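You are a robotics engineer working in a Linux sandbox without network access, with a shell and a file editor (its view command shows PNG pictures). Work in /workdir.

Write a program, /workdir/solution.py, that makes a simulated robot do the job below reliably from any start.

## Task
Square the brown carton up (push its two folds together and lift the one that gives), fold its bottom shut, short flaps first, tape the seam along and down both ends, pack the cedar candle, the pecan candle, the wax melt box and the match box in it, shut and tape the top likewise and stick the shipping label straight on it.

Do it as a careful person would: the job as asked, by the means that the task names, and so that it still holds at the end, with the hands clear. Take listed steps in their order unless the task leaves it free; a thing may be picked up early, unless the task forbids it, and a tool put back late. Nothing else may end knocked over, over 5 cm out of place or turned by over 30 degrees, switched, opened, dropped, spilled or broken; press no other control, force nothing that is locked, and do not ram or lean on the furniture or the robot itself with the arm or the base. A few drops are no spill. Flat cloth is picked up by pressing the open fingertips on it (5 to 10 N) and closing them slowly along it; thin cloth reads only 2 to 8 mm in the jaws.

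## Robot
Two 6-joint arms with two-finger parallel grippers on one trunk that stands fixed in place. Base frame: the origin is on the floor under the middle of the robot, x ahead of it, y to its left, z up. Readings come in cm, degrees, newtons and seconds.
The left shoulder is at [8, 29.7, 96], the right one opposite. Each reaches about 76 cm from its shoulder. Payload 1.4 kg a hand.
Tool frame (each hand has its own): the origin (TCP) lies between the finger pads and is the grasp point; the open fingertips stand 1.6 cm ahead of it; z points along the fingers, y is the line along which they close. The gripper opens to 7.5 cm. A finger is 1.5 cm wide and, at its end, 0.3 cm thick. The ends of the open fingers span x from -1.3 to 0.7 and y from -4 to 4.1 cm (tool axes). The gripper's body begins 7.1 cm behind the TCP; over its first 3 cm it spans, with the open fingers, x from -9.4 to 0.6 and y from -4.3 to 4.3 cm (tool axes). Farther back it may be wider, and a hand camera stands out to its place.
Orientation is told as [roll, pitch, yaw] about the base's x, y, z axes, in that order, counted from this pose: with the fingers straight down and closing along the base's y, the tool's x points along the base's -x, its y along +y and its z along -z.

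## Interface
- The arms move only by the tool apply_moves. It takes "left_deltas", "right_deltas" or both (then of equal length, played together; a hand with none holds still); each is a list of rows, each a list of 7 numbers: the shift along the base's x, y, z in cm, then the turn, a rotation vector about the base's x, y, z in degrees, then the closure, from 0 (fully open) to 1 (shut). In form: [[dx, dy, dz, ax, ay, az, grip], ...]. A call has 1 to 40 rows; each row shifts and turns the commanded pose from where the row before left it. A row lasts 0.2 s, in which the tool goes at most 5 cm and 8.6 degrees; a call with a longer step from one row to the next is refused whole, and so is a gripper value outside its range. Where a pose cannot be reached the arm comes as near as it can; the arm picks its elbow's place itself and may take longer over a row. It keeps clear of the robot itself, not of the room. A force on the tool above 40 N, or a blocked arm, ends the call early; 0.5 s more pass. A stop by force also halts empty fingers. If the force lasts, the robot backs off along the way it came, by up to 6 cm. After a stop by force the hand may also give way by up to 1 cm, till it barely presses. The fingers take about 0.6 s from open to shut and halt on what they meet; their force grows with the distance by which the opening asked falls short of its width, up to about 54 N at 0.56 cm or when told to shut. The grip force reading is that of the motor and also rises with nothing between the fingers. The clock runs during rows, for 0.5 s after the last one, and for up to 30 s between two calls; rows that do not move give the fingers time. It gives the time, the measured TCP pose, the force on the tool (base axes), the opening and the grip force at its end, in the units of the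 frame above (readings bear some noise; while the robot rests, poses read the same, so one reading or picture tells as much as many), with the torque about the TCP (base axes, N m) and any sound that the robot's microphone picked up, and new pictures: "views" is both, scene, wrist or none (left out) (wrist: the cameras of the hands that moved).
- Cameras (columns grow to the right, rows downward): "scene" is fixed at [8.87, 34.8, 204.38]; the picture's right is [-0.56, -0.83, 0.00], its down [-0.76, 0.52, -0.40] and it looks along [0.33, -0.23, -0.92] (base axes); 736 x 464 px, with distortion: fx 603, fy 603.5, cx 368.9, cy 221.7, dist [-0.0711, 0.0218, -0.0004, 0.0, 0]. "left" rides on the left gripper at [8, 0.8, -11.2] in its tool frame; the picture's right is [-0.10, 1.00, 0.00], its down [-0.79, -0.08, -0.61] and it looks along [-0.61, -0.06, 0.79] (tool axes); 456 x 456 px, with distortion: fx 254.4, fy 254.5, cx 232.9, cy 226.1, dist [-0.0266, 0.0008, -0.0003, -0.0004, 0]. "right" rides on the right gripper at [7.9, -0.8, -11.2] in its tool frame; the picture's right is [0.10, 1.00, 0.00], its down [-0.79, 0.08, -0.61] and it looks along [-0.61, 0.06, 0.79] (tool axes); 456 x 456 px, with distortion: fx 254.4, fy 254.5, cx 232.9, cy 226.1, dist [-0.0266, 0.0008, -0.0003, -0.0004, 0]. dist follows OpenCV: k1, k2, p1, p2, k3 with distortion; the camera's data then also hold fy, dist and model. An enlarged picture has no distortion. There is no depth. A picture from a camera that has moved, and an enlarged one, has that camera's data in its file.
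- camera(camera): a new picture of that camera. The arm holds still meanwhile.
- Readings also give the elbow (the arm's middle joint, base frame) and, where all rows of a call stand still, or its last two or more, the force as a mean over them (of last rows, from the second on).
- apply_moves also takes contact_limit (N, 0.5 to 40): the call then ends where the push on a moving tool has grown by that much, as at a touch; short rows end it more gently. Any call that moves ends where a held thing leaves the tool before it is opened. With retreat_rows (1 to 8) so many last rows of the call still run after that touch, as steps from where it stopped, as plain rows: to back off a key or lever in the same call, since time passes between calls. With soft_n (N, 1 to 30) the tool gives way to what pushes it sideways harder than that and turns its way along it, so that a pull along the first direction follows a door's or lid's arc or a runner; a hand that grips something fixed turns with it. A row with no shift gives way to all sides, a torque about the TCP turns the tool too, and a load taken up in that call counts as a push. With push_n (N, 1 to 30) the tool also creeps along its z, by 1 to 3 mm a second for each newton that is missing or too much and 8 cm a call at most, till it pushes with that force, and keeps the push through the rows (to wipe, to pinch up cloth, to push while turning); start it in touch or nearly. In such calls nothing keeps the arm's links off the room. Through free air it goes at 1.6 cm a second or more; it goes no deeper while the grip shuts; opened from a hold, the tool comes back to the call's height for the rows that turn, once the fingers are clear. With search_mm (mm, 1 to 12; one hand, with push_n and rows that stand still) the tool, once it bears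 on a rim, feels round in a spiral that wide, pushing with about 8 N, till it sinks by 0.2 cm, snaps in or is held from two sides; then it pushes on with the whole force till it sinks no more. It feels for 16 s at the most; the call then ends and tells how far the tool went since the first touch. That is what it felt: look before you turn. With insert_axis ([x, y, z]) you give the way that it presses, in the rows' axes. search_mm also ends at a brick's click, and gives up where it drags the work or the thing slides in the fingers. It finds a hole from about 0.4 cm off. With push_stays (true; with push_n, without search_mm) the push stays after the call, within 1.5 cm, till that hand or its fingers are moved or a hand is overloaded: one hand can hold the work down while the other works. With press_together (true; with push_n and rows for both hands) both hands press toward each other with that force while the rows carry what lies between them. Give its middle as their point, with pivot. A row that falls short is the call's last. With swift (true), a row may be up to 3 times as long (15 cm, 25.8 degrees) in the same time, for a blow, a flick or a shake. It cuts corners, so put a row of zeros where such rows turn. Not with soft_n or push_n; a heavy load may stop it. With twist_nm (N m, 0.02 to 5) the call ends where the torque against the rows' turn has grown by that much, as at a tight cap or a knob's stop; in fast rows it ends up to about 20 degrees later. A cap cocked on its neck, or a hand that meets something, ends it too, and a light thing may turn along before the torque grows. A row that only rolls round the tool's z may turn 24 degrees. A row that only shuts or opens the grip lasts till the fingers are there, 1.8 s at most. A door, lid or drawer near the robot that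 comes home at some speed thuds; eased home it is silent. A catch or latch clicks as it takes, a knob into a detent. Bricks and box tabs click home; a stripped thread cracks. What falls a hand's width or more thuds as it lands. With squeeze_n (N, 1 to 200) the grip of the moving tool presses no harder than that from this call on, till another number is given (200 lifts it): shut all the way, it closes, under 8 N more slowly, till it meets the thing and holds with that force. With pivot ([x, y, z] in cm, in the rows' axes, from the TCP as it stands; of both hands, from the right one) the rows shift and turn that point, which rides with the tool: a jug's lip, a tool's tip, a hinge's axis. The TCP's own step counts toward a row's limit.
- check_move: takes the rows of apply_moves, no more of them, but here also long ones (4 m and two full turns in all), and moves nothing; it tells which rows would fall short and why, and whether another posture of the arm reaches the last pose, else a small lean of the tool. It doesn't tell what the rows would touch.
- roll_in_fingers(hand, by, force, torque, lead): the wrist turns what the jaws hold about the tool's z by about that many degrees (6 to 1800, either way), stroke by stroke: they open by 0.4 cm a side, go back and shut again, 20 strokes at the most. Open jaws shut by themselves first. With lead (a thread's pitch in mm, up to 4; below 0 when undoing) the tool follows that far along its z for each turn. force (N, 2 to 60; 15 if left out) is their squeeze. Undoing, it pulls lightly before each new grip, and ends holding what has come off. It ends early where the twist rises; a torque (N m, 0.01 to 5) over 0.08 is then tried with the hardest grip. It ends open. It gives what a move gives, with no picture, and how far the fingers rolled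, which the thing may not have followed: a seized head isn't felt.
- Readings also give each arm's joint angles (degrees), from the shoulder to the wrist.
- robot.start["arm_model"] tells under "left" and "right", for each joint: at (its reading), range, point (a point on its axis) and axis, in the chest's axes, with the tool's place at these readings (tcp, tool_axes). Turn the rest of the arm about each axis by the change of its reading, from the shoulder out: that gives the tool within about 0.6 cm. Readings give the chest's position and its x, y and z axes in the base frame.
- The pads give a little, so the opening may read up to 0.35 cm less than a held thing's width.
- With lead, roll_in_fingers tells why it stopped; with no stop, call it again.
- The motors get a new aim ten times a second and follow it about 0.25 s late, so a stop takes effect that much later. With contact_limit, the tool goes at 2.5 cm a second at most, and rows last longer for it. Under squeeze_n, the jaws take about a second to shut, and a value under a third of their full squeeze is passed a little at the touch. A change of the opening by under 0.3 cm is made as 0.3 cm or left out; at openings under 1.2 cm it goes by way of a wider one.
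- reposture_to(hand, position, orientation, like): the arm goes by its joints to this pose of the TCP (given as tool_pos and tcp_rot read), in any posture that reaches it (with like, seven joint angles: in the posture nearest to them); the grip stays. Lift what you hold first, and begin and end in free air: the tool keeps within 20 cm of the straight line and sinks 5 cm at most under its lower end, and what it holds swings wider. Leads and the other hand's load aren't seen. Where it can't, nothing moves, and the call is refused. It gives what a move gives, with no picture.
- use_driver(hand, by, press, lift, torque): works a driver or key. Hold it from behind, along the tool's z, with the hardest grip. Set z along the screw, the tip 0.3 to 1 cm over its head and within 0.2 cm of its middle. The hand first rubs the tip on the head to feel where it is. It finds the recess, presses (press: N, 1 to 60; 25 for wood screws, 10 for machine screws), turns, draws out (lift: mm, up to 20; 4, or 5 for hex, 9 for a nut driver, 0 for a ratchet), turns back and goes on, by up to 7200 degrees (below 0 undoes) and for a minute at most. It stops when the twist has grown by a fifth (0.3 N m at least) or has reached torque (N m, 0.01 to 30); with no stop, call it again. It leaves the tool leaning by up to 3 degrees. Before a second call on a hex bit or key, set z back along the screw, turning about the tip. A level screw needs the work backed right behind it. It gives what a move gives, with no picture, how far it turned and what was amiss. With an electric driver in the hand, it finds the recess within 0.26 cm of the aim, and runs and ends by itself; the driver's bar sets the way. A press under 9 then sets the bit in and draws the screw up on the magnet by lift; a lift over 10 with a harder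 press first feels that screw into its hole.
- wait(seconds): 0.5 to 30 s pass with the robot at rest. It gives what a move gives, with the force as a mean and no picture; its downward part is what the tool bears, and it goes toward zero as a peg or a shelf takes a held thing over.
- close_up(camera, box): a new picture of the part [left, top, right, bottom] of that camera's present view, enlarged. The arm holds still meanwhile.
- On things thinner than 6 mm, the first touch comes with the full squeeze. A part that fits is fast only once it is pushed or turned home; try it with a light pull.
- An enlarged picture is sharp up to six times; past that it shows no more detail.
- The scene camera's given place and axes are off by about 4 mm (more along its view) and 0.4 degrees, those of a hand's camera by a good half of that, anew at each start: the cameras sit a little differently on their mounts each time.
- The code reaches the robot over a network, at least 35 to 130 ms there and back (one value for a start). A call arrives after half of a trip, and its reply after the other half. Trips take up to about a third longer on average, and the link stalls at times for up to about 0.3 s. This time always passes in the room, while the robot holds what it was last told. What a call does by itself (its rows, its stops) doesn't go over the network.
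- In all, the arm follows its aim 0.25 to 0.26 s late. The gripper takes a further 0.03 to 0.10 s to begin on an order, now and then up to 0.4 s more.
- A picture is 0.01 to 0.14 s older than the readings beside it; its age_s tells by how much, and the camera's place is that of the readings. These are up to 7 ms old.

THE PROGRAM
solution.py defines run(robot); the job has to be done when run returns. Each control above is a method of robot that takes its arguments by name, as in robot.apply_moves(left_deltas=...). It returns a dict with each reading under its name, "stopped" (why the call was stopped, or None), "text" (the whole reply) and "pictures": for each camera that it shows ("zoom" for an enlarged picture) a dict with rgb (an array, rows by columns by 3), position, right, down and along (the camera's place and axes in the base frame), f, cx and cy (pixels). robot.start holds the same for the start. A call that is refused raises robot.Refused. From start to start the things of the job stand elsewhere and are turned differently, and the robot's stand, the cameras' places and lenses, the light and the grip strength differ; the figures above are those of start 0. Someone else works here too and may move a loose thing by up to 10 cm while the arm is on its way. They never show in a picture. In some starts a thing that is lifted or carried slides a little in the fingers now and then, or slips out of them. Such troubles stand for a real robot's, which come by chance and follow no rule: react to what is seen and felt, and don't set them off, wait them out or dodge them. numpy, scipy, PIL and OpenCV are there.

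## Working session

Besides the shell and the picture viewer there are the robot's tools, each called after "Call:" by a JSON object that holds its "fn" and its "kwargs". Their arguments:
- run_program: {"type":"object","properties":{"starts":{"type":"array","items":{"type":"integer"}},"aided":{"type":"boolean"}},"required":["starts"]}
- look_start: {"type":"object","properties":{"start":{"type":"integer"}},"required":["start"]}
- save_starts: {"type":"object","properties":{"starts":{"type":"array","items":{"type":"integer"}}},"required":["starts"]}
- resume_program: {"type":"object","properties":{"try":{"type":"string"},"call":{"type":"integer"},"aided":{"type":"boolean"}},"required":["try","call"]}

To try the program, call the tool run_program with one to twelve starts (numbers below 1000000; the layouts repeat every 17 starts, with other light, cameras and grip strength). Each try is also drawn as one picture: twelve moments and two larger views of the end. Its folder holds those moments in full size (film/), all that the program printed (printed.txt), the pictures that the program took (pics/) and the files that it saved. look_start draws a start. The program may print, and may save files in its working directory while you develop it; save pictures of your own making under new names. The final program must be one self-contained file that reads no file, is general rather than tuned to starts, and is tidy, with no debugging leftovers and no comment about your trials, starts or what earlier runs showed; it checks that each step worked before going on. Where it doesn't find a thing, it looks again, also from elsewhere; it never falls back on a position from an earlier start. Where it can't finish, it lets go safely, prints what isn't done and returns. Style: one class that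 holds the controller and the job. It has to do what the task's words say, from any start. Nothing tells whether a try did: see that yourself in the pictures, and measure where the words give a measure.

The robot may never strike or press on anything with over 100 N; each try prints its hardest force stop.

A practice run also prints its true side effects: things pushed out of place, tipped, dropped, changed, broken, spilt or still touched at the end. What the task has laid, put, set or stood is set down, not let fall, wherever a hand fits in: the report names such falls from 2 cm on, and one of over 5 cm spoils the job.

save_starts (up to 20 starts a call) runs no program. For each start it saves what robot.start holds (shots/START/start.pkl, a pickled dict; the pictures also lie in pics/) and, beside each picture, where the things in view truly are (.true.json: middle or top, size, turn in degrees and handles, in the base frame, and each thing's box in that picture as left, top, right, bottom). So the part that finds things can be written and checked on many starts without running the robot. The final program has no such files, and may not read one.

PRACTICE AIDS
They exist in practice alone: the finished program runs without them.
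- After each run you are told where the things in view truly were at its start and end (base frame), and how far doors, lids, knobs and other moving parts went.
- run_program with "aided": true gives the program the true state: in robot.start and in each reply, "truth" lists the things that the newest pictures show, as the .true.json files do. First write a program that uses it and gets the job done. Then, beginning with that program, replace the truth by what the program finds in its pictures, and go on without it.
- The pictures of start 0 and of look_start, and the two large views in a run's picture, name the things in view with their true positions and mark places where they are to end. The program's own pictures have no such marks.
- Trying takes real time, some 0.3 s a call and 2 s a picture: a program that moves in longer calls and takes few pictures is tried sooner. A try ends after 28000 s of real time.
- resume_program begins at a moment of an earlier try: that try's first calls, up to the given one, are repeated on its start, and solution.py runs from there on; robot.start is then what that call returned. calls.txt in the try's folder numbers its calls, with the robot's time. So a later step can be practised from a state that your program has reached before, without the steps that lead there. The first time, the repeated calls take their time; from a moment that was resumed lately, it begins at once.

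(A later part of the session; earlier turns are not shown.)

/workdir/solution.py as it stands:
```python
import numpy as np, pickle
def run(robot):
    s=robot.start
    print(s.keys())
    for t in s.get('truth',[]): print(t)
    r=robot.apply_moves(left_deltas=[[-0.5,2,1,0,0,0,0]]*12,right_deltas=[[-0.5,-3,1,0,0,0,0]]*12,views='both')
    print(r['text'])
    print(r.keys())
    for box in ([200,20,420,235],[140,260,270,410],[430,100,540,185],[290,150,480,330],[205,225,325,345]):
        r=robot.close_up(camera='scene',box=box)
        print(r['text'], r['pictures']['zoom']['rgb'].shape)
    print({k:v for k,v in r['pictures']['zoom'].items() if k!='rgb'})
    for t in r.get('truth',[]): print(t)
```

Call:
{"fn": "run_program", "kwargs": {"starts": [0], "aided": true}}

```text
start 0: the program ran to its end; ended at 2 s after 6 calls; force stops 0; side effects: none; picture: runs/002_start0/film.png
truly, at the start (base frame, cm): brown carton middle [46.5, 7.2, 76.2], turned -90.0 degrees; cedar candle middle [57.5, 34.5, 78.3], turned -90.0 degrees; brown carton inside top [42.0, 7.2, 83.6], turned -90.0 degrees; pecan candle middle [49.7, 25.5, 78.3], turned -90.0 degrees; wax melt box middle [57.7, 25.5, 77.8], turned -90.0 degrees; match box middle [49.5, 34.6, 77.5], turned -90.0 degrees; shipping label middle [50.9, -29.5, 83.5], turned -90.0 degrees; brown carton back bottom flap middle [37.7, -7.3, 77.1], turned to 0.0 degrees (shut 90.0, open 0.0); brown carton front bottom flap middle [37.7, 7.2, 76.2], turned to 0.0 degrees (shut 90.0, open 0.0); brown carton left bottom flap middle [38.1, 10.5, 76.8], turned to 0.0 degrees (shut 90.0, open 0.0); brown carton back wall middle [46.5, -7.3, 77.1], turned to 178.0 degrees (shut 90.0, open 0.0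); brown carton left wall middle [46.5, 10.5, 76.8], turned to 2.0 degrees (shut 90.0, open 0.0); order tray middle [53.5, 30.0, 76.6], turned -90.0 degrees; brown carton back top flap middle [55.3, -7.3, 77.1], turned to 0.0 degrees (shut 90.0, open 0.0); brown carton left top flap middle [54.9, 10.5, 76.8], turned to 0.0 degrees (shut 90.0, open 0.0); brown carton front top flap middle [55.3, 7.2, 76.2], turned to 0.0 degrees (shut 90.0, open 0.0)
truly, at the end (base frame, cm): brown carton middle [46.5, 7.2, 76.2], turned -90.0 degrees; cedar candle middle [57.5, 34.5, 78.3], turned -90.0 degrees; brown carton inside top [42.0, 7.2, 83.6], turned -90.0 degrees; pecan candle middle [49.7, 25.5, 78.3], turned -90.0 degrees; wax melt box middle [57.7, 25.5, 77.8], turned -90.0 degrees; match box middle [49.5, 34.6, 77.5], turned -90.0 degrees; shipping label middle [50.9, -29.5, 83.5], turned -90.0 degrees; brown carton back bottom flap middle [37.7, -7.3, 77.1], turned to 0.0 degrees (shut 90.0, open 0.0); brown carton back wall middle [46.5, -7.3, 77.1], turned to 178.0 degrees (shut 90.0, open 0.0); red tape gun middle [50.0, 48.5, 78.9], turned 0.0 degrees; label feeder middle [53.5, -29.5, 79.7], turned -90.0 degrees; order tray middle [53.5, 30.0, 76.6], turned -90.0 degrees; brown carton left bottom flap middle [38.1, 10.5, 76.8], turned to 0.0 degrees (shut 90.0, open 0.0); brown carton front bottom flap middle [37.7, 7.2, 76.2], turned to 0.0 degrees (shut 90.0, open 0.0); teal t-shirt middle [44.1, 68.9, 79.1], its own corners (two of the hem, then the upper outer ends) [[40.9, 67.8, 76.9], [43.5, 67.1, 76.1], [49.9, 60.3, 76.1], [41.4, 78.9, 76.2]], the middle of its top edge [48.5, 70.6, 76.2], 21% lying open; brown carton back top flap middle [55.3, -7.3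, 77.1], turned to 0.0 degrees (shut 90.0, open 0.0)
truly, parts that move: brown carton back bottom flap turns from 90 (shut) to 0 (open) degrees: 0 at the start, 0 to 0 on the way, 0 at the end; brown carton front bottom flap turns from 90 (shut) to 0 (open) degrees: 0 at the start, 0 to 0 on the way, 0 at the end; brown carton left bottom flap turns from 90 (shut) to 0 (open) degrees: 0 at the start, 0 to 0 on the way, 0 at the end; brown carton back wall turns from 90 (shut) to 0 (open) degrees: 178 at the start, 178 to 178 on the way, 178 at the end; brown carton left wall turns from 90 (shut) to 0 (open) degrees: 2 at the start, 2 to 2 on the way, 2 at the end; brown carton back top flap turns from 90 (shut) to 0 (open) degrees: 0 at the start, 0 to 0 on the way, 0 at the end; brown carton left top flap turns from 90 (shut) to 0 (open) degrees: 0 at the start, 0 to 0 on the way, 0 at the end; brown carton front top flap turns from 90 (shut) to 0 (open) degrees: 0 at the start, 0 to 0 on the way, 0 at the end
, 34.5, 78.3], 'size': [5.4, 5.4, 3.8], 'yaw': -90.0, 'tilt': 0, 'foot_top_z': [76.4, 80.2]}
{'name': 'brown carton inside', 'top': [42.0, 7.2, 83.6], 'size': [19.8, 13.3], 'yaw': -90.0}
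{'name': 'pecan candle', 'centre': [49.7, 25.5, 78.3], 'size': [5.4, 5.4, 3.8], 'yaw': -90.0, 'tilt': 0, 'foot_top_z': [76.4, 80.2]}
{'name': 'wax melt box', 'centre': [57.7, 25.5, 77.8], 'size': [7.0, 4.8, 2.8], 'yaw': -90.0, 'tilt': 0, 'foot_top_z': [76.4, 79.2]}
{'name': 'match box', 'centre': [49.5, 34.6, 77.5], 'size': [6.6, 4.0, 2.2], 'yaw': -90.0, 'tilt': 0, 'foot_top_z': [76.4, 78.6]}
{'name': 'shipping label', 'centre': [50.9, -29.5, 83.5], 'size': [7.6, 11.4, 0.0], 'yaw': -90.0, 'tilt': 0, 'foot_top_z': [83.4, 83.6]}
{'name': 'brown carton back bottom flap', 'centre': [37.7, -7.3, 77.1], 'handles': [[34.9, -10.7, 77.1]], 'moves': 'turns', 'axis': [0.0, -1.0, 0.0], 'pivot': [41.4, -7.3, 77.1], 'now': 0.0, 'shut_open': [90.0, 0.0]}
{'name': 'brown carton back wall', 'centre': [46.5, -7.3, 77.1], 'moves': 'turns', 'axis': [-1.0, 0.0, 0.0], 'pivot': [46.5, -17.8, 76.9], 'now': 178.0, 'shut_open': [90.0, 0.0]}
{'name': 'red tape gun', 'centre': [50.0, 48.5, 78.9], 'size': [30.7, 12.5, 5.8], 'yaw': 0.0, 'tilt': 0, 'foot_top_z': [76.0, 81.8], 'handles': [[40.6, 46.8, 78.9]]}
{'name': 'label feeder', 'centre': [53.5, -29.5, 79.7], 'size': [12.0, 11.8, 7.5], 'yaw': -90.0, 'tilt': 0, 'foot_top_z': [76.0, 83.5]}
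{'name': 'order tray', 'centre': [53.5, 30.0, 76.6], 'size': [19.0, 17.0, 1.2], 'yaw': -90.0, 'tilt': 0, 'foot_top_z': [76.0, 77.2]}
{'name': 'brown carton left bottom flap', 'centre': [38.1, 10.5, 76.8], 'handles': [[35.3, 8.1, 76.9]], 'moves': 'turns', 'axis': [0.0, -1.0, 0.03], 'pivot': [41.8, 10.5, 76.8], 'now': 0.0, 'shut_open': [90.0, 0.0]}
{'name': 'brown carton front bottom flap', 'centre': [37.7, 7.2, 76.2], 'handles': [[34.9, 10.6, 76.2]], 'moves': 'turns', 'axis': [0.0, 1.0, 0.0], 'pivot': [41.4, 7.2, 76.2], 'now': 0.0, 'shut_open': [90.0, 0.0]}
{'name': 'teal t-shirt', 'centre': [44.1, 68.9, 79.1], 'corners': [[53.4, 73.8, 76.1], [34.3, 76.6, 77.8], [35.3, 66.8, 83.4], [51.2, 58.5, 76.2]], 'top_z': 86.1, 'own_corners': [[40.9, 67.8, 76.9], [43.5, 67.1, 76.1], [49.9, 60.3, 76.1], [41.4, 78.9, 76.2]], 'lies_open': 0.21, 'neck': [48.5, 70.6, 76.2]}
{'name': 'brown carton back top flap', 'centre': [55.3, -7.3, 77.1], 'handles': [[58.1, -7.3, 77.1]], 'moves': 'turns', 'axis': [0.0, 1.0, 0.0], 'pivot': [51.6, -7.3, 77.1], 'now': 0.0, 'shut_open': [90.0, 0.0]}
```

View /workdir/dev/m6.png

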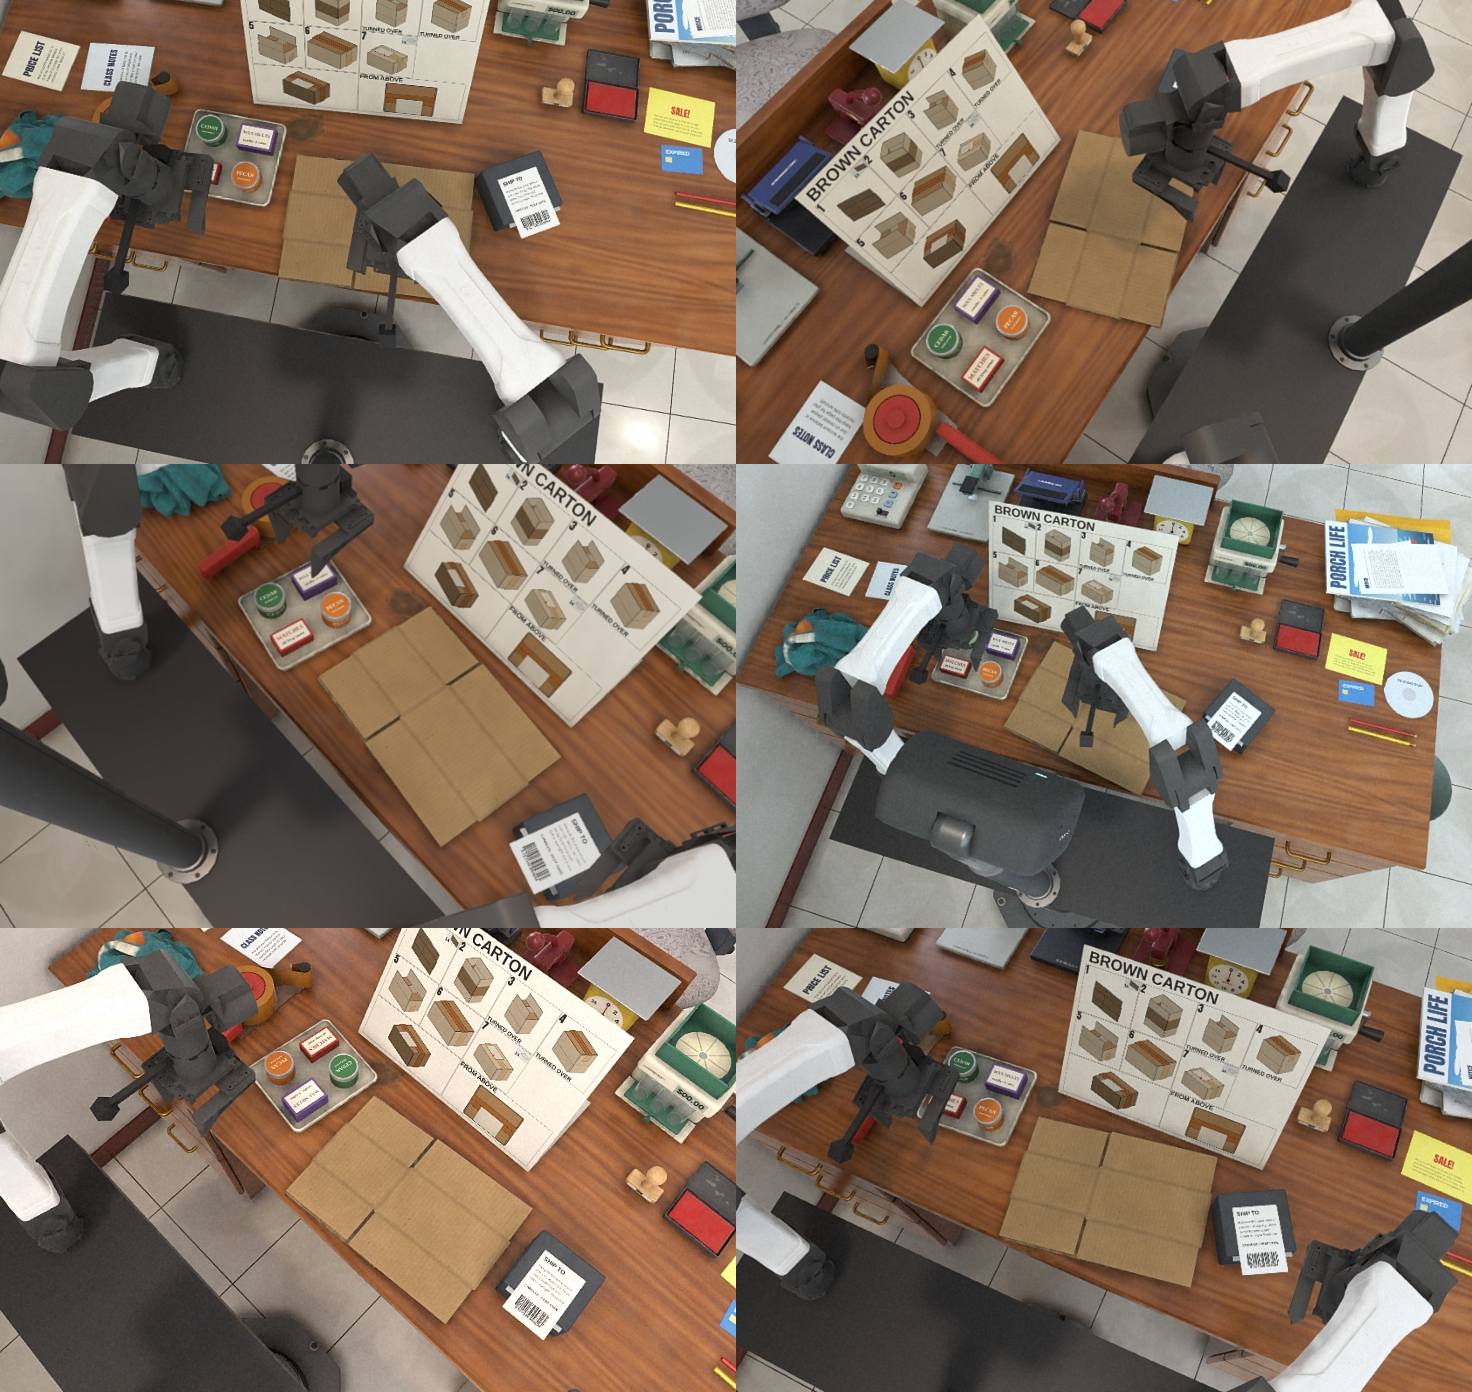

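```bash
cd /workdir; ls -R runs/002_start0 | head -50; grep -v "^{'name" runs/002_start0/printed.txt; cat runs/002_start0/calls.txt | cut -c1-200
```

```text
runs/002_start0:
calls.txt
film
film.png
pics
printed.txt
solution.py

runs/002_start0/film:
00_0s.png
01_0s.png
02_0s.png
03_2s.png
04_2s.png
05_2s.png
06_2s.png
07_2s.png
08_2s.png
09_2s.png
10_2s.png
11_2s.png

runs/002_start0/pics:
000_left.json
000_left.png
000_right.json
000_right.png
000_scene.json
000_scene.png
001_left.json
001_left.png
001_right.json
001_right.png
001_scene.json
001_scene.png
002_zoom.json
002_zoom.png
003_zoom.json
003_zoom.png
004_zoom.json
004_zoom.png
005_zoom.json
005_zoom.png
006_zoom.json
006_zoom.png
dict_keys(['stopped', 'text', 't', 'left_tool_pos', 'left_tcp_rot', 'left_wrist_force', 'left_wrist_torque', 'left_finger_gap', 'left_finger_force', 'left_joint angles', 'left_elbow', 'right_tool_pos', 'right_tcp_rot', 'right_wrist_force', 'right_wrist_torque', 'right_finger_gap', 'right_finger_force', 'right_joint angles', 'right_elbow', 'chest position', 'chest axes', 'truth', 'pictures', 'arm_model'])
t: 1.8
left_tool_pos: [26.84, 38.02, 103.29]
left_tcp_rot: [0.7, 0.1, 0.1]
left_wrist_force: [-1.4, -1.7, -1.4]
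left_wrist_torque: [0.03, -0.01, 0.03]
left_finger_gap: 7.5
left_finger_force: 0.1
left_joint angles: [-17.2, -0.7, 0.0, 93.2, 87.3, 90.7, -17.1]
left_elbow: [7.6, 30.51, 122.4]
right_tool_pos: [24.43, -20.02, 103.41]
right_tcp_rot: [0.7, -0.2, 0.2]
right_wrist_force: [1.9, 1.4, 2.3]
right_wrist_torque: [-0.05, 0.02, -0.06]
right_finger_gap: 7.5
right_finger_force: 0.0
right_joint angles: [23.2, -4.2, 0.0, 96.3, 87.5, 89.5, 23.1]
right_elbow: [6.02, -30.0, 122.32]
right hand out of reach, approached as far as the arm can: row 6 (row 6: joint 4 at its end (1 is at the shoulder); short by 0.6 cm and 0.0 degrees)
left joints allow a turn about the tool's z of: [50.0, -90.0]
right joints allow a turn about the tool's z of: [30.0, -90.0]
chest position: [0.01, -0.02, 95.99]
chest axes: [[1.0, 0.0, 0.0], [0.0, 1.0, 0.0], [0.0, 0.0, 1.0]]
dict_keys(['stopped', 'text', 't', 'left_tool_pos', 'left_tcp_rot', 'left_wrist_force', 'left_wrist_torque', 'left_finger_gap', 'left_finger_force', 'left_joint angles', 'left_elbow', 'right_tool_pos', 'right_tcp_rot', 'right_wrist_force', 'right_wrist_torque', 'right_finger_gap', 'right_finger_force', 'right_joint angles', 'right_elbow', 'right hand out of reach, approached as far as the arm can', "left joints allow a turn about the tool's z of", "right joints allow a turn about the tool's z of", 'chest position', 'chest axes', 'truth', 'pictures'])
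2.12 times; it has an f, cx and cy of its own (461, 736, 3)
3.01 times; it has an f, cx and cy of its own (461, 736, 3)
5.37 times; it has an f, cx and cy of its own (461, 736, 3)
2.55 times; it has an f, cx and cy of its own (461, 736, 3)
3.81 times; it has an f, cx and cy of its own (461, 736, 3)
{'position': array([  8.87,  34.8 , 204.38]), 'right': array([-0.5635, -0.8261,  0.    ]), 'down': array([-0.7572,  0.5165, -0.3999]), 'along': array([ 0.3304, -0.2253, -0.9166]), 'f': 2297.5, 'cx': 766.5, 'cy': -12.8, 'age_s': 0.113}
1 1.8 s apply_moves
2 1.9 s close_up
3 1.9 s close_up
4 2.0 s close_up
5 2.1 s close_up
6 2.2 s close_up
```

View /workdir/runs/002_start0/pics/002_zoom.png

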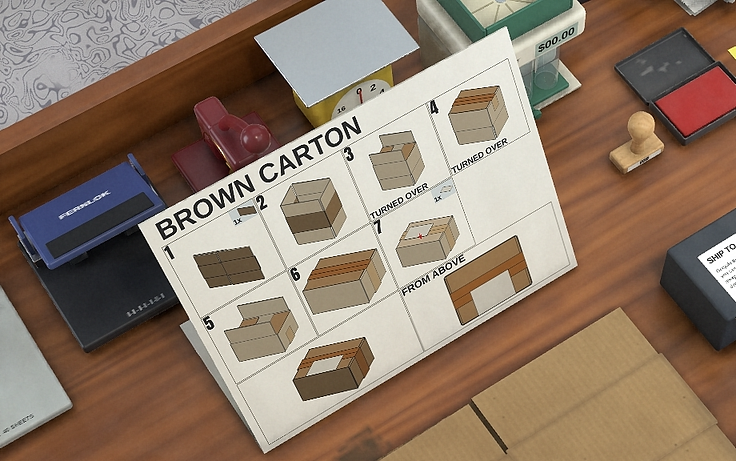

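View /workdir/runs/002_start0/pics/003_zoom.png

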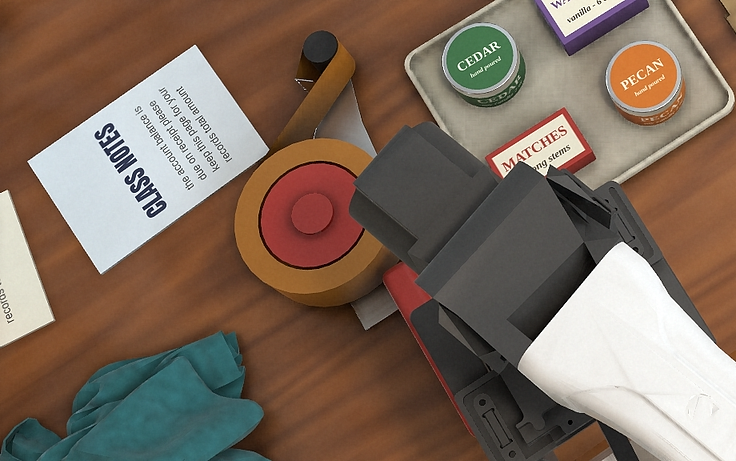

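View /workdir/runs/002_start0/pics/004_zoom.png

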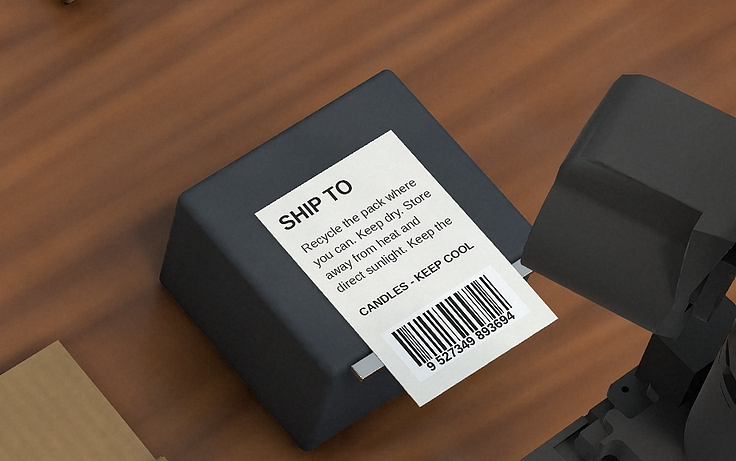

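View /workdir/runs/002_start0/film.png

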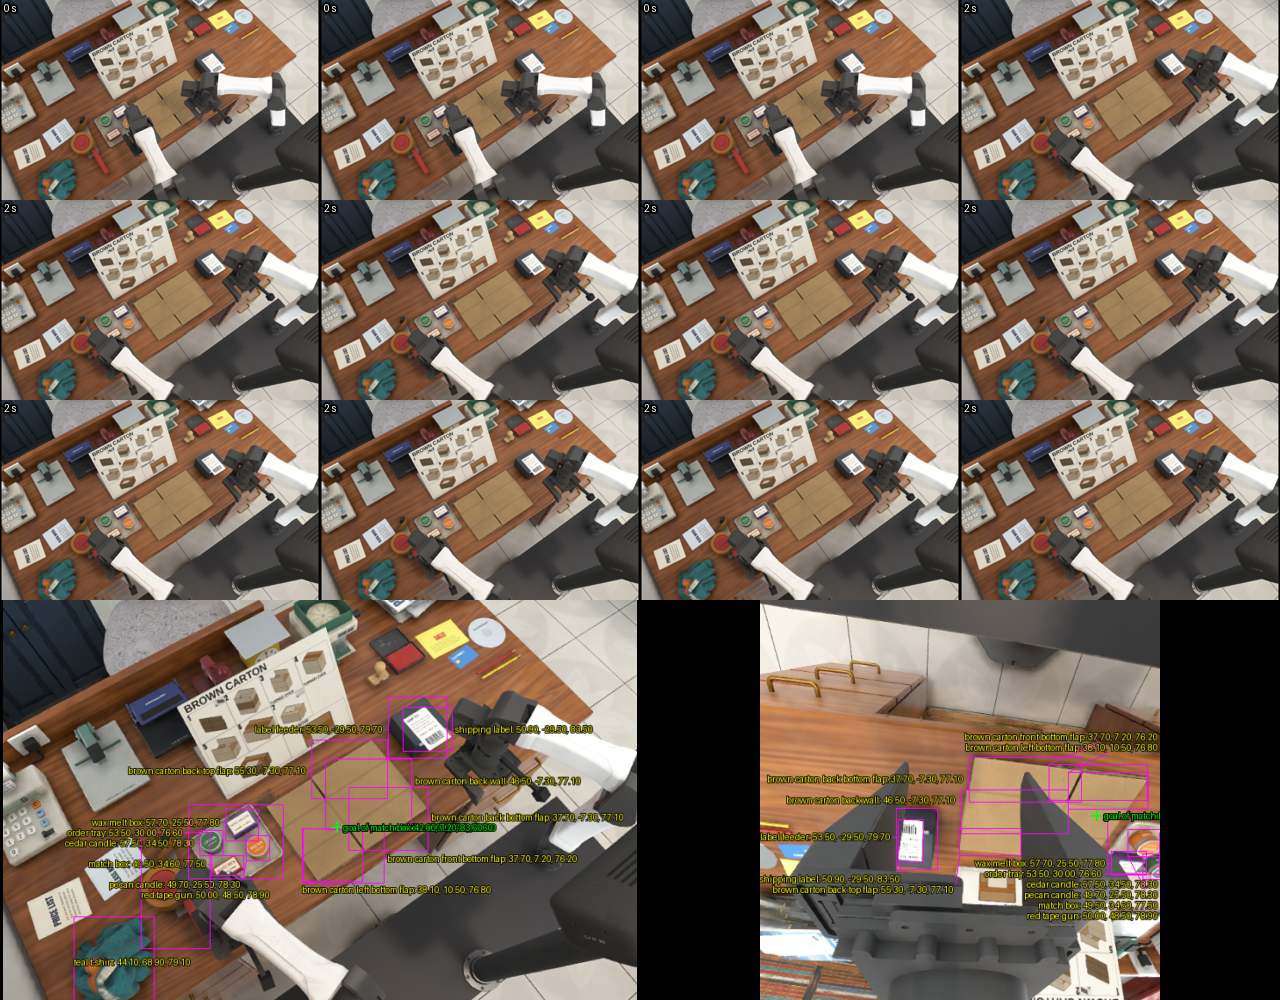

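```bash
cd /workdir; pip list 2>/dev/null | head -40; which gcc g++ cc ffmpeg; python3 - <<'E'
import pickle,numpy as np
np.set_printoptions(precision=2,suppress=True,linewidth=200)
for i in range(17):
    d=pickle.load(open(f'shots/{i}/start.pkl','rb'))
    s=d['pictures']['scene']
    print(i,d['left_tool_pos'],d['left_tcp_rot'],d['right_tool_pos'],d['right_tcp_rot'],'|',s['position'],s['f'],s['rgb'].shape,d['chest position'], d['arm_model']['left']['point'][0])
E
```

```text
0 [29.72, 26.08, 97.59] [0.4, 0.0, 0.0] [27.04, -2.74, 97.68] [0.7, 0.1, 0.3] | [  8.87  34.8  204.38] 603.0 (464, 736, 3) [0.01, -0.02, 95.99] [6.0, 30.0, -4.09]
1 [30.81, 24.51, 97.59] [-0.4, 0.1, 0.0] [32.03, -9.68, 97.71] [0.0, -0.6, 0.3] | [  6.23  -1.82 174.69] 597.7 (464, 736, 3) [-0.0, -0.02, 96.01] [6.0, 30.0, -4.09]
2 [23.35, 49.38, 97.47] [0.5, -0.2, 0.2] [26.72, -5.97, 97.6] [-0.1, -0.4, 0.3] | [ 21.82  21.37 181.91] 603.0 (464, 736, 3) [-0.01, 0.01, 95.99] [6.0, 30.0, -4.09]
3 [20.08, 52.38, 103.37] [1.0, 0.4, 0.2] [27.23, -2.89, 97.65] [0.0, -0.3, 0.1] | [ 26.66  21.07 183.84] 563.2 (464, 736, 3) [-0.01, 0.0, 96.0] [6.0, 30.0, -4.09]
4 [19.86, 52.43, 97.42] [0.7, 0.3, 0.2] [27.2, -1.41, 97.7] [0.6, 0.2, 0.2] | [ 19.48   9.75 181.32] 599.7 (464, 736, 3) [0.0, 0.01, 96.0] [6.0, 30.0, -4.09]
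5 [23.19, 49.11, 101.83] [0.9, 0.2, 0.2] [31.01, -11.22, 97.62] [-0.2, 1.1, 0.3] | [ 25.86  21.47 185.58] 603.0 (464, 736, 3) [0.02, 0.02, 96.0] [6.0, 30.0, -4.09]
6 [27.89, 27.67, 102.24] [-0.8, 0.1, -0.1] [27.04, -4.42, 97.59] [-0.1, -0.4, 0.2] | [ 19.4   -2.92 178.55] 540.0 (464, 736, 3) [0.01, 0.0, 95.99] [6.0, 30.0, -4.09]
7 [20.96, 50.73, 97.25] [0.1, -0.1, 0.4] [27.12, -3.5, 97.58] [-0.2, -0.3, 0.4] | [ 16.68  39.51 178.69] 603.0 (464, 736, 3) [-0.01, -0.01, 96.0] [6.0, 30.0, -4.09]
8 [34.22, 20.11, 97.61] [0.3, -0.6, -0.1] [28.46, -42.82, 97.4] [-0.8, 0.4, -0.3] | [  6.85 -25.01 172.07] 603.0 (464, 736, 3) [0.0, -0.01, 96.0] [6.0, 30.0, -4.09]
9 [30.09, 25.69, 102.05] [-0.1, -0.3, -0.1] [27.3, -2.06, 97.79] [0.2, -0.6, 0.3] | [ -8.02 -13.45 208.05] 603.0 (464, 736, 3) [-0.01, -0.03, 96.0] [6.0, 30.0, -4.09]
10 [30.9, 24.61, 97.57] [-0.5, -0.5, 0.0] [28.79, -42.42, 100.76] [-0.8, 0.3, -0.2] | [ 21.15 -21.63 175.73] 603.0 (464, 736, 3) [0.0, 0.01, 96.01] [6.0, 30.0, -4.09]
11 [31.71, 23.58, 97.54] [0.4, 0.1, -0.1] [28.5, -43.0, 97.29] [-0.8, 0.2, -0.4] | [ 10.39 -18.51 178.4 ] 584.3 (464, 736, 3) [-0.0, 0.0, 96.0] [6.0, 30.0, -4.09]
12 [32.27, 30.25, 97.62] [0.6, -0.3, -0.9] [27.19, 0.05, 97.62] [0.4, 0.2, 0.3] | [  7.54  38.45 207.21] 603.0 (464, 736, 3) [-0.02, -0.0, 96.0] [6.0, 30.0, -4.09]
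13 [18.85, 53.37, 97.54] [0.9, 0.5, 0.2] [27.18, -0.53, 97.66] [0.5, 0.2, 0.3] | [ 15.72  14.03 183.63] 603.0 (464, 736, 3) [0.0, 0.0, 96.0] [6.0, 30.0, -4.09]
14 [36.11, 21.92, 97.63] [-0.1, -0.2, -0.2] [26.45, -7.2, 97.59] [-0.1, -0.5, 0.3] | [ 11.25 -65.35 148.76] 603.0 (464, 736, 3) [-0.0, -0.01, 96.0] [6.0, 30.0, -4.09]
15 [23.46, 49.5, 101.45] [1.2, 0.0, 0.1] [26.29, -7.48, 97.59] [-0.3, -0.2, 0.4] | [ 19.63   5.02 183.82] 566.5 (464, 736, 3) [-0.0, -0.01, 96.0] [6.0, 30.0, -4.09]
16 [30.2, 31.27, 97.56] [0.3, 0.0, 0.0] [27.11, 2.1, 97.62] [0.2, 0.3, 0.3] | [  8.81  42.22 205.09] 603.0 (464, 736, 3) [-0.01, -0.0, 96.0] [6.0, 30.0, -4.09]which: no gcc in (/usr/local/sbin:/usr/local/bin:/usr/sbin:/usr/bin:/sbin:/bin)
which: no g++ in (/usr/local/sbin:/usr/local/bin:/usr/sbin:/usr/bin:/sbin:/bin)
which: no cc in (/usr/local/sbin:/usr/local/bin:/usr/sbin:/usr/bin:/sbin:/bin)
which: no ffmpeg in (/usr/local/sbin:/usr/local/bin:/usr/sbin:/usr/bin:/sbin:/bin)
```

```bash
cd /workdir; python3 -c "
import importlib.metadata as m
print([(d.name,d.version) for d in m.distributions()])"; python3 -c "
from PIL import Image
ims=[Image.open(f'shots/{i}/pics/000_scene.png') for i in (12,13,14,15)]
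W=Image.new('RGB',(736*2,464*2))
for j,im in enumerate(ims): W.paste(im,((j%2)*736,(j//2)*464))
W.save('dev/m12.png')"
```

```text
[('opencv-python-headless', '4.12.0.88'), ('PyOpenGL', '3.1.10'), ('scipy', '1.16.1'), ('pillow', '12.3.0'), ('fsspec', '2024.12.0'), ('numpy', '2.3.5'), ('absl-py', '2.2.2'), ('glfw', '2.10.0'), ('mujoco', '3.10.0'), ('etils', '1.12.0'), ('typing_extensions', '4.15.0'), ('importlib_resources', '6.4.4'), ('zipp', '3.21.0')]
```

View /workdir/dev/m12.png

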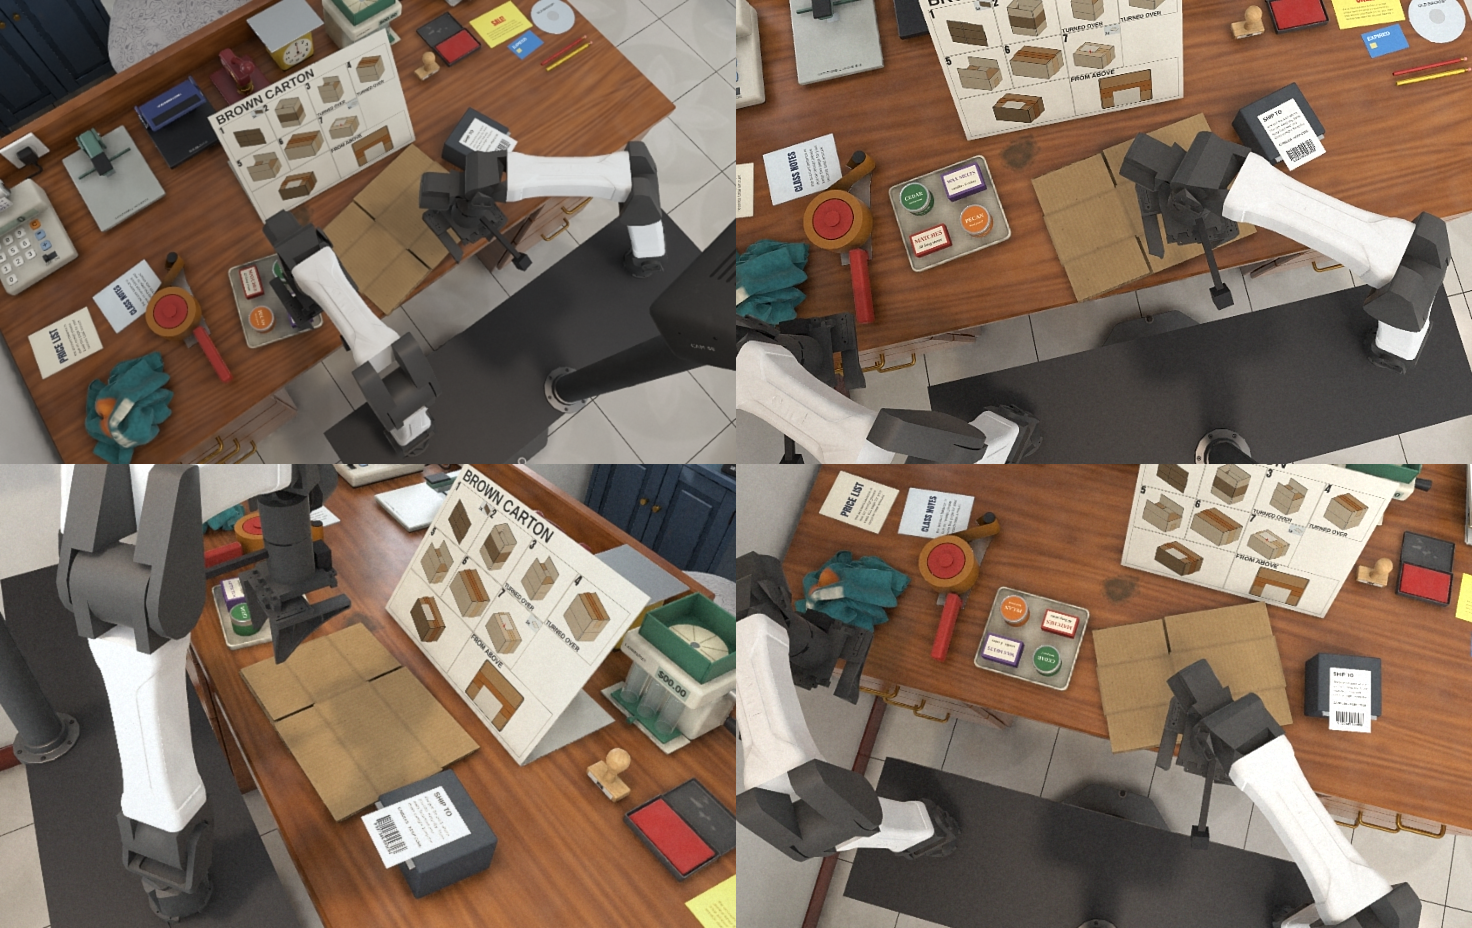

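```bash
mkdir -p /workdir/dev; cd /workdir; cat > dev/core.py <<'E'
import numpy as np, cv2, pickle, json
from scipy.spatial.transform import Rotation as Rot
np.set_printoptions(precision=2, suppress=True, linewidth=200)
A=lambda *a: np.array(a,float)
R0=np.diag([-1.,1.,-1.])
X,Y,Z=np.eye(3)
def unit(v): v=np.asarray(v,float); return v/np.linalg.norm(v)
def rot(axis,deg): return Rot.from_rotvec(np.radians(deg)*unit(axis)).as_matrix()
def rpy(r,p,y): return Rot.from_euler('xyz',[r,p,y],degrees=True).as_matrix()@R0
def to_rpy(R): return Rot.from_matrix(R@R0).as_euler('xyz',degrees=True)
def rotvec(R): return Rot.from_matrix(R).as_rotvec(degrees=True)
def T(p=(0,0,0),R=np.eye(3)):
    M=np.eye(4); M[:3,:3]=R; M[:3,3]=p; return M
def frame(z,x=None,y=None):
    z=unit(z)
    if x is not None:
        x=unit(np.asarray(x,float)-z*np.dot(x,z)); y=np.cross(z,x)
    else:
        y=unit(np.asarray(y,float)-z*np.dot(y,z)); x=np.cross(y,z)
    return np.column_stack([x,y,z])
def ap(M,p): return np.asarray(p,float)@M[:3,:3].T+M[:3,3]
inv=np.linalg.inv
def lerp(Ma,Mb,s):
    return T(Ma[:3,3]+s*(Mb[:3,3]-Ma[:3,3]),Rot.from_rotvec(s*rotvec(Mb[:3,:3]@Ma[:3,:3].T),degrees=True).as_matrix()@Ma[:3,:3])
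def shift(M,d):
    M=M.copy(); M[:3,3]+=d; return M
def about(p,axis,deg):
    R=rot(axis,deg); p=np.asarray(p,float); return T(p-R@p,R)
MODEL={'left': {'at': [8.16, 2.61, 0.0, 102.89, 74.55, 90.42, 8.16], 'range': [[-148.0, 173.0], [-88.0, 118.0], [0.0, 0.0], [2.0, 175.0], [-88.0, 88.0], [2.0, 178.0], [-118.0, 118.0]], 'point': [[6.0, 30.0, -4.09], [7.98, 29.71, 0.0], [7.98, 29.71, 0.0], [9.17, 29.54, 26.37], [34.12, 25.96, 25.61], [38.03, 25.41, 18.21], [34.12, 25.99, 14.68]], 'axis': [[0.0, 0.0, -1.0], [0.142, 0.9899, 0.0], [0.0, 0.0, 0.0], [0.142, 0.9899, 0.0], [0.142, 0.9899, 0.0], [0.9899, -0.142, -0.0007], [-0.0004, -0.0074, 1.0]], 'tcp': [29.73, 26.09, 1.58], 'tool_axes': [[-1.0, 0.0001, -0.0004], [0.0001, 1.0, 0.0074], [0.0004, 0.0074, -1.0]]}, 'right': {'at': [46.69, 22.06, 0.0, 78.93, 78.57, 89.41, 46.43], 'range': [[-148.0, 173.0], [-88.0, 118.0], [0.0, 0.0], [2.0, 175.0], [-88.0, 88.0], [2.0, 178.0], [-118.0, 118.0]], 'point': [[6.0, -30.0, -4.09], [7.37, -28.54, 0.0], [7.37, -28.54, 0.0], [14.17, -21.33, 24.47], [31.45, -2.99, 25.69], [34.2, -0.08, 18.32], [31.48, -2.91, 14.76]], 'axis': [[0.0, 0.0, 1.0], [-0.7277, 0.6859, 0.0], [0.0, 0.0, 0.0], [-0.7277, 0.6859, 0.0], [-0.7277, 0.6859, 0.0], [-0.6859, -0.7277, -0.0076], [-0.0022, 0.0125, -0.9999]], 'tcp': [27.06, -2.77, 1.67], 'tool_axes': [[-1.0, -0.0047, 0.0022], [-0.0047, 0.9999, 0.0125], [-0.0022, 0.0125, -0.9999]]}}
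def rodr(k,a):
    K=np.array([[0,-k[2],k[1]],[k[2],0,-k[0]],[-k[1],k[0],0]])
    return np.eye(3)+np.sin(a)*K+(1-np.cos(a))*K@K
class Arm:
    J=[0,1,3,4,5,6]
    def __init__(s,m,chest=(0,0,96)):
        s.at=np.array(m['at'])[s.J]; s.lo,s.hi=np.array(m['range'])[s.J].T
        s.pt=np.array(m['point'])[s.J]+chest; s.ax=np.array([unit(m['axis'][j]) for j in s.J])
        s.M=T(np.array(m['tcp'])+chest,Rot.from_matrix(np.array(m['tool_axes']).T).as_matrix())
    def fk(s,q,full=False):
        R=np.eye(3); t=np.zeros(3); P=[];W=[];L=[]
        for i in range(6):
            P.append(R@s.pt[i]+t); W.append(R@s.ax[i])
            r=rodr(s.ax[i],np.radians(q[i]-s.at[i]))
            t=t+R@(s.pt[i]-r@s.pt[i]); R=R@r; L.append(T(t,R))
        M=T(t,R)@s.M
        return (M,np.array(P),np.array(W),L) if full else M
    def ik(s,M,q=None,n=60):
        if q is None:
            d=M[:3,3]-M[:3,2]*17-s.pt[0]
            q=np.array([np.degrees(np.arctan2(d[1],d[0]))*s.ax[0][2],30,80,30,90,0.])
        q=np.array(q,float)
        for _ in range(n):
            F,P,W,_=s.fk(q,True)
            e=np.r_[M[:3,3]-F[:3,3],15*cv2.Rodrigues(M[:3,:3]@F[:3,:3].T)[0].ravel()]
            if np.abs(e).max()<0.01: break
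            Jm=np.vstack([np.cross(W,F[:3,3]-P).T,15*W.T])
            d=np.degrees(Jm.T@np.linalg.solve(Jm@Jm.T+0.3*np.eye(6),e))
            q=np.clip(q+d*min(1,25/np.abs(d).max()),s.lo,s.hi)
        return q,np.linalg.norm(e)
    def margin(s,M,q=None):
        q,e=s.ik(M,q)
        return (-e*10 if e>0.05 else min((q-s.lo).min(),(s.hi-q).min())),q
ARM={h:Arm(MODEL[h]) for h in MODEL}
def project(pic,P):
    d=np.asarray(P,float)-pic['position']
    z=d@pic['along']; x=d@pic['right']/z; y=d@pic['down']/z
    if pic.get('dist') is not None:
        k1,k2,p1,p2,k3=pic['dist']; r=x*x+y*y; g=1+r*(k1+r*(k2+r*k3))
        x,y=x*g+2*p1*x*y+p2*(r+2*x*x),y*g+p1*(r+2*y*y)+2*p2*x*y
    return np.stack([pic['f']*x+pic['cx'],pic.get('fy',pic['f'])*y+pic['cy']],-1)
def rays(pic,uv):
    uv=np.asarray(uv,float)
    K=np.array([[pic['f'],0,pic['cx']],[0,pic.get('fy',pic['f']),pic['cy']],[0,0,1]])
    n=cv2.undistortPoints(uv.reshape(-1,1,2),K,np.array(pic['dist'],float) if pic.get('dist') is not None else None).reshape(uv.shape)
    return n[...,:1]*np.array(pic['right'])+n[...,1:]*np.array(pic['down'])+np.array(pic['along'])
def on_plane(pic,uv,z):
    d=rays(pic,uv); return pic['position']+d*((z-pic['position'][2])/d[...,2:])
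HANDS=('left','right')
class Ctl:
    def __init__(s,robot):
        s.robot=robot; s.r=robot.start; s.n=0
        s.cmd={h:s.pose(h) for h in HANDS}
        s.grip={h:(0. if s.r[h+'_finger_force']<3 and s.r[h+'_finger_gap']>7 else 1. if s.r[h+'_finger_force']>3 else 1-s.r[h+'_finger_gap']/7.5) for h in HANDS}
        s.truth={}; s.note(s.r)
    def note(s,r):
        for t in r.get('truth',[]) or []: s.truth[t['name']]=t
    def pose(s,h): return T(s.r[h+'_tool_pos'],rpy(*s.r[h+'_tcp_rot']))
    def q(s,h): return np.array(s.r[h+'_joint angles'])[Arm.J]
    def force(s,h): return np.array(s.r[h+'_wrist_force'])
    def took(s,r):
        s.n+=1
        if 'left_tool_pos' in r: s.r=r
        s.note(r); return r
    def path(s,left=None,right=None,gl=None,gr=None,v=2.5,w=6.,hold=0,**kw):
        P={'left':left,'right':right}; G={'left':gl,'right':gr}
        P={h:([p] if isinstance(p,np.ndarray) else list(p)) for h,p in P.items() if p is not None}
        for h in HANDS:
            if G[h] is not None:
                s.grip[h]=G[h]; P.setdefault(h,[s.cmd[h]])
        m=max(len(p) for p in P.values())
        P={h:[s.cmd[h]]+p+[p[-1]]*(m-len(p)) for h,p in P.items()}
        seq={h:[s.cmd[h]] for h in P}
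        for i in range(m):
            n=1
            for h,p in P.items():
                n=max(n,int(np.ceil(max(np.linalg.norm(p[i+1][:3,3]-p[i][:3,3])/v,np.linalg.norm(rotvec(p[i+1][:3,:3]@p[i][:3,:3].T))/w)-1e-6)))
            for h,p in P.items(): seq[h]+=[lerp(p[i],p[i+1],k/n) for k in range(1,n+1)]
        for h in P: seq[h]+=[seq[h][-1]]*hold
        N=len(next(iter(seq.values())))-1
        views=kw.pop('views',None)
        for a in range(0,N,40):
            b=min(a+40,N); args=dict(kw)
            for h,q in seq.items():
                args[h+'_deltas']=[[*map(float,q[i+1][:3,3]-q[i][:3,3]),*map(float,rotvec(q[i+1][:3,:3]@q[i][:3,:3].T)),float(s.grip[h])] for i in range(a,b)]
            if views and b==N: args['views']=views
            r=s.took(s.robot.apply_moves(**args))
            short=[k for k in r if 'out of reach' in k]
            if r['stopped'] or short:
                print('  STOP',r['stopped'],[(k[:5],r[k]) for k in short])
                for h in seq: s.cmd[h]=s.pose(h)
                return False
            for h in seq: s.cmd[h]=seq[h][b]
        return True
    def go(s,h,M=None,g=None,**kw):
        return s.path(**{h:M if M is not None else s.cmd[h],'g'+h[0]:g},**kw)
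    def by(s,h,d,**kw): return s.go(h,shift(s.cmd[h],d),**kw)
    def repost(s,h,M,like=None):
        kw={} if like is None else {'like':[float(x) for x in np.insert(like,2,0)]}
        s.took(s.robot.reposture_to(hand=h,position=[float(x) for x in M[:3,3]],orientation=[float(x) for x in to_rpy(M[:3,:3])],**kw)); s.cmd[h]=M
    def cam(s,c): return s.took(s.robot.camera(camera=c))['pictures'][c]
    def zoom(s,c,box): return s.took(s.robot.close_up(camera=c,box=[int(b) for b in box]))['pictures']['zoom']
    def zoom_at(s,p,half=25):
        sc=s.scene if hasattr(s,'scene') else s.cam('scene'); s.scene=sc
        u=project(sc,p); k=half*sc['f']/np.linalg.norm(p-sc['position'])
        return s.zoom('scene',[max(0,u[0]-k*1.3),max(0,u[1]-k*.85),min(735,u[0]+k*1.3),min(463,u[1]+k*.85)])
    def say(s,tag,hs=HANDS):
        for h in hs:
            M=s.pose(h); c=s.cmd[h]
            print(f"#{s.n} t{s.r['t']:.0f} {tag} {h[0]} p{M[:3,3]} e{M[:3,3]-c[:3,3]} er{rotvec(M[:3,:3]@c[:3,:3].T).round(1)} F{s.force(h).round(1)} g{s.r[h+'_finger_gap']}/{s.r[h+'_finger_force']}")
E
cat > dev/b.sh <<'E'
#!/bin/bash
# build solution.py from core + given files
cd /workdir; cat dev/core.py "$@" > solution.py; python3 -c "import ast;ast.parse(open('solution.py').read())"
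E
chmod +x dev/b.sh
cat > dev/mont.py <<'E'
#!/usr/bin/env python3
# mont.py run pattern... [-c cols] [-s scale] -> dev/o.png
import sys,glob
from PIL import Image,ImageDraw
a=sys.argv[1:]; cols=2; sc=1.0; out='/workdir/dev/o.png'
def opt(k,d,f):
    if k in a:
        i=a.index(k); v=f(a[i+1]); del a[i:i+2]; return v
    return d
cols=opt('-c',2,int); sc=opt('-s',1.0,float); out=opt('-o',out,str)
run=sorted(glob.glob('/workdir/runs/*'))[-1] if a[0]=='L' else glob.glob(f'/workdir/runs/{a[0]}*')[0]
fs=[]
for p in a[1:]: fs+=sorted(glob.glob(f'{run}/{p}.png' if '/' in p else f'{run}/pics/{p}.png'))
ims=[Image.open(f).convert('RGB') for f in fs]
ims=[im.resize((int(im.width*sc),int(im.height*sc)),Image.LANCZOS) for im in ims]
w=max(i.width for i in ims); h=max(i.height for i in ims)
W=Image.new('RGB',(w*min(cols,len(ims)),h*((len(ims)+cols-1)//cols)))
for j,(im,f) in enumerate(zip(ims,fs)):
    d=ImageDraw.Draw(im); d.rectangle((0,0,70,12),fill=0); d.text((2,0),f.split('/')[-1][:-4],fill=(255,255,0))
    W.paste(im,((j%cols)*w,(j//cols)*h))
W.save(out); print(run,len(ims),W.size)
E
chmod +x dev/mont.py
cat > dev/e1.py <<'E'
def campose(h,c,target,up):
    Rc=np.array([[-0.10,1,0],[-0.79,-0.08,-0.61],[-0.61,-0.06,0.79]]).T
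    Rc=Rot.from_matrix(Rc).as_matrix()
    W=frame(np.asarray(target,float)-c,y=-np.asarray(up,float))
    R=W@Rc.T
    return T(c-R@A(8,.8,-11.2),R)
def run(robot):
    c=Ctl(robot); c.say('start')
    for i in range(2):
        c.go('left',hold=3); c.say('still',['left'])
    c.path(right=T((25,-35,98),rpy(0,0,0)),left=T((20,52,98),rpy(0,0,0)))
    c.say('park')
    c.zoom_at(A(52,48,79),14)
    c.zoom_at(A(60,48,79),8)
    for p,o in [((46,47,92),(0,0,0)),((54,47,88),(0,-5,0)),((52,38,86),(0,0,70)),((46,55,88),(0,0,-40))]:
        c.go('left',T(p,rpy(*o))); c.say('v',['left']); c.cam('left')
    print(c.r['text'])
E
dev/b.sh dev/e1.py; cd dev; python3 -c "
from core import *
for p,o in [((46,47,92),(0,0,0)),((54,47,88),(0,-5,0)),((52,38,86),(0,0,70)),((46,55,88),(0,0,-40))]:
    print(ARM['left'].margin(T(p,rpy(*o))))
print(ARM['left'].fk([-17.2,-0.7,93.2,87.3,90.7,-17.1]))
"
```

```text
(np.float64(3.86542924181866), array([-20.96,  51.14,  44.74,  84.13,  90.  , -20.95]))
(np.float64(-12.201820041093772), array([-18.45,  62.14,  34.01,  76.25,  88.43, -18.43]))
(np.float64(13.624221629011359), array([-14.33,  55.76,  49.88,  74.38,  90.  ,  55.68]))
(np.float64(10.162940226648843), array([-27.09,  54.51,  47.66,  77.84,  90.  , -67.08]))
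[[ -1.    -0.    -0.    26.86]
 [ -0.     1.     0.01  38.02]
 [  0.     0.01  -1.   103.3 ]
 [  0.     0.     0.     1.  ]]
```

```bash
cd /workdir; sed -i 's/((54,47,88),(0,-5,0))/((56,47,87),(0,-15,0))/' dev/e1.py; dev/b.sh dev/e1.py
```

```text
(no output)
```

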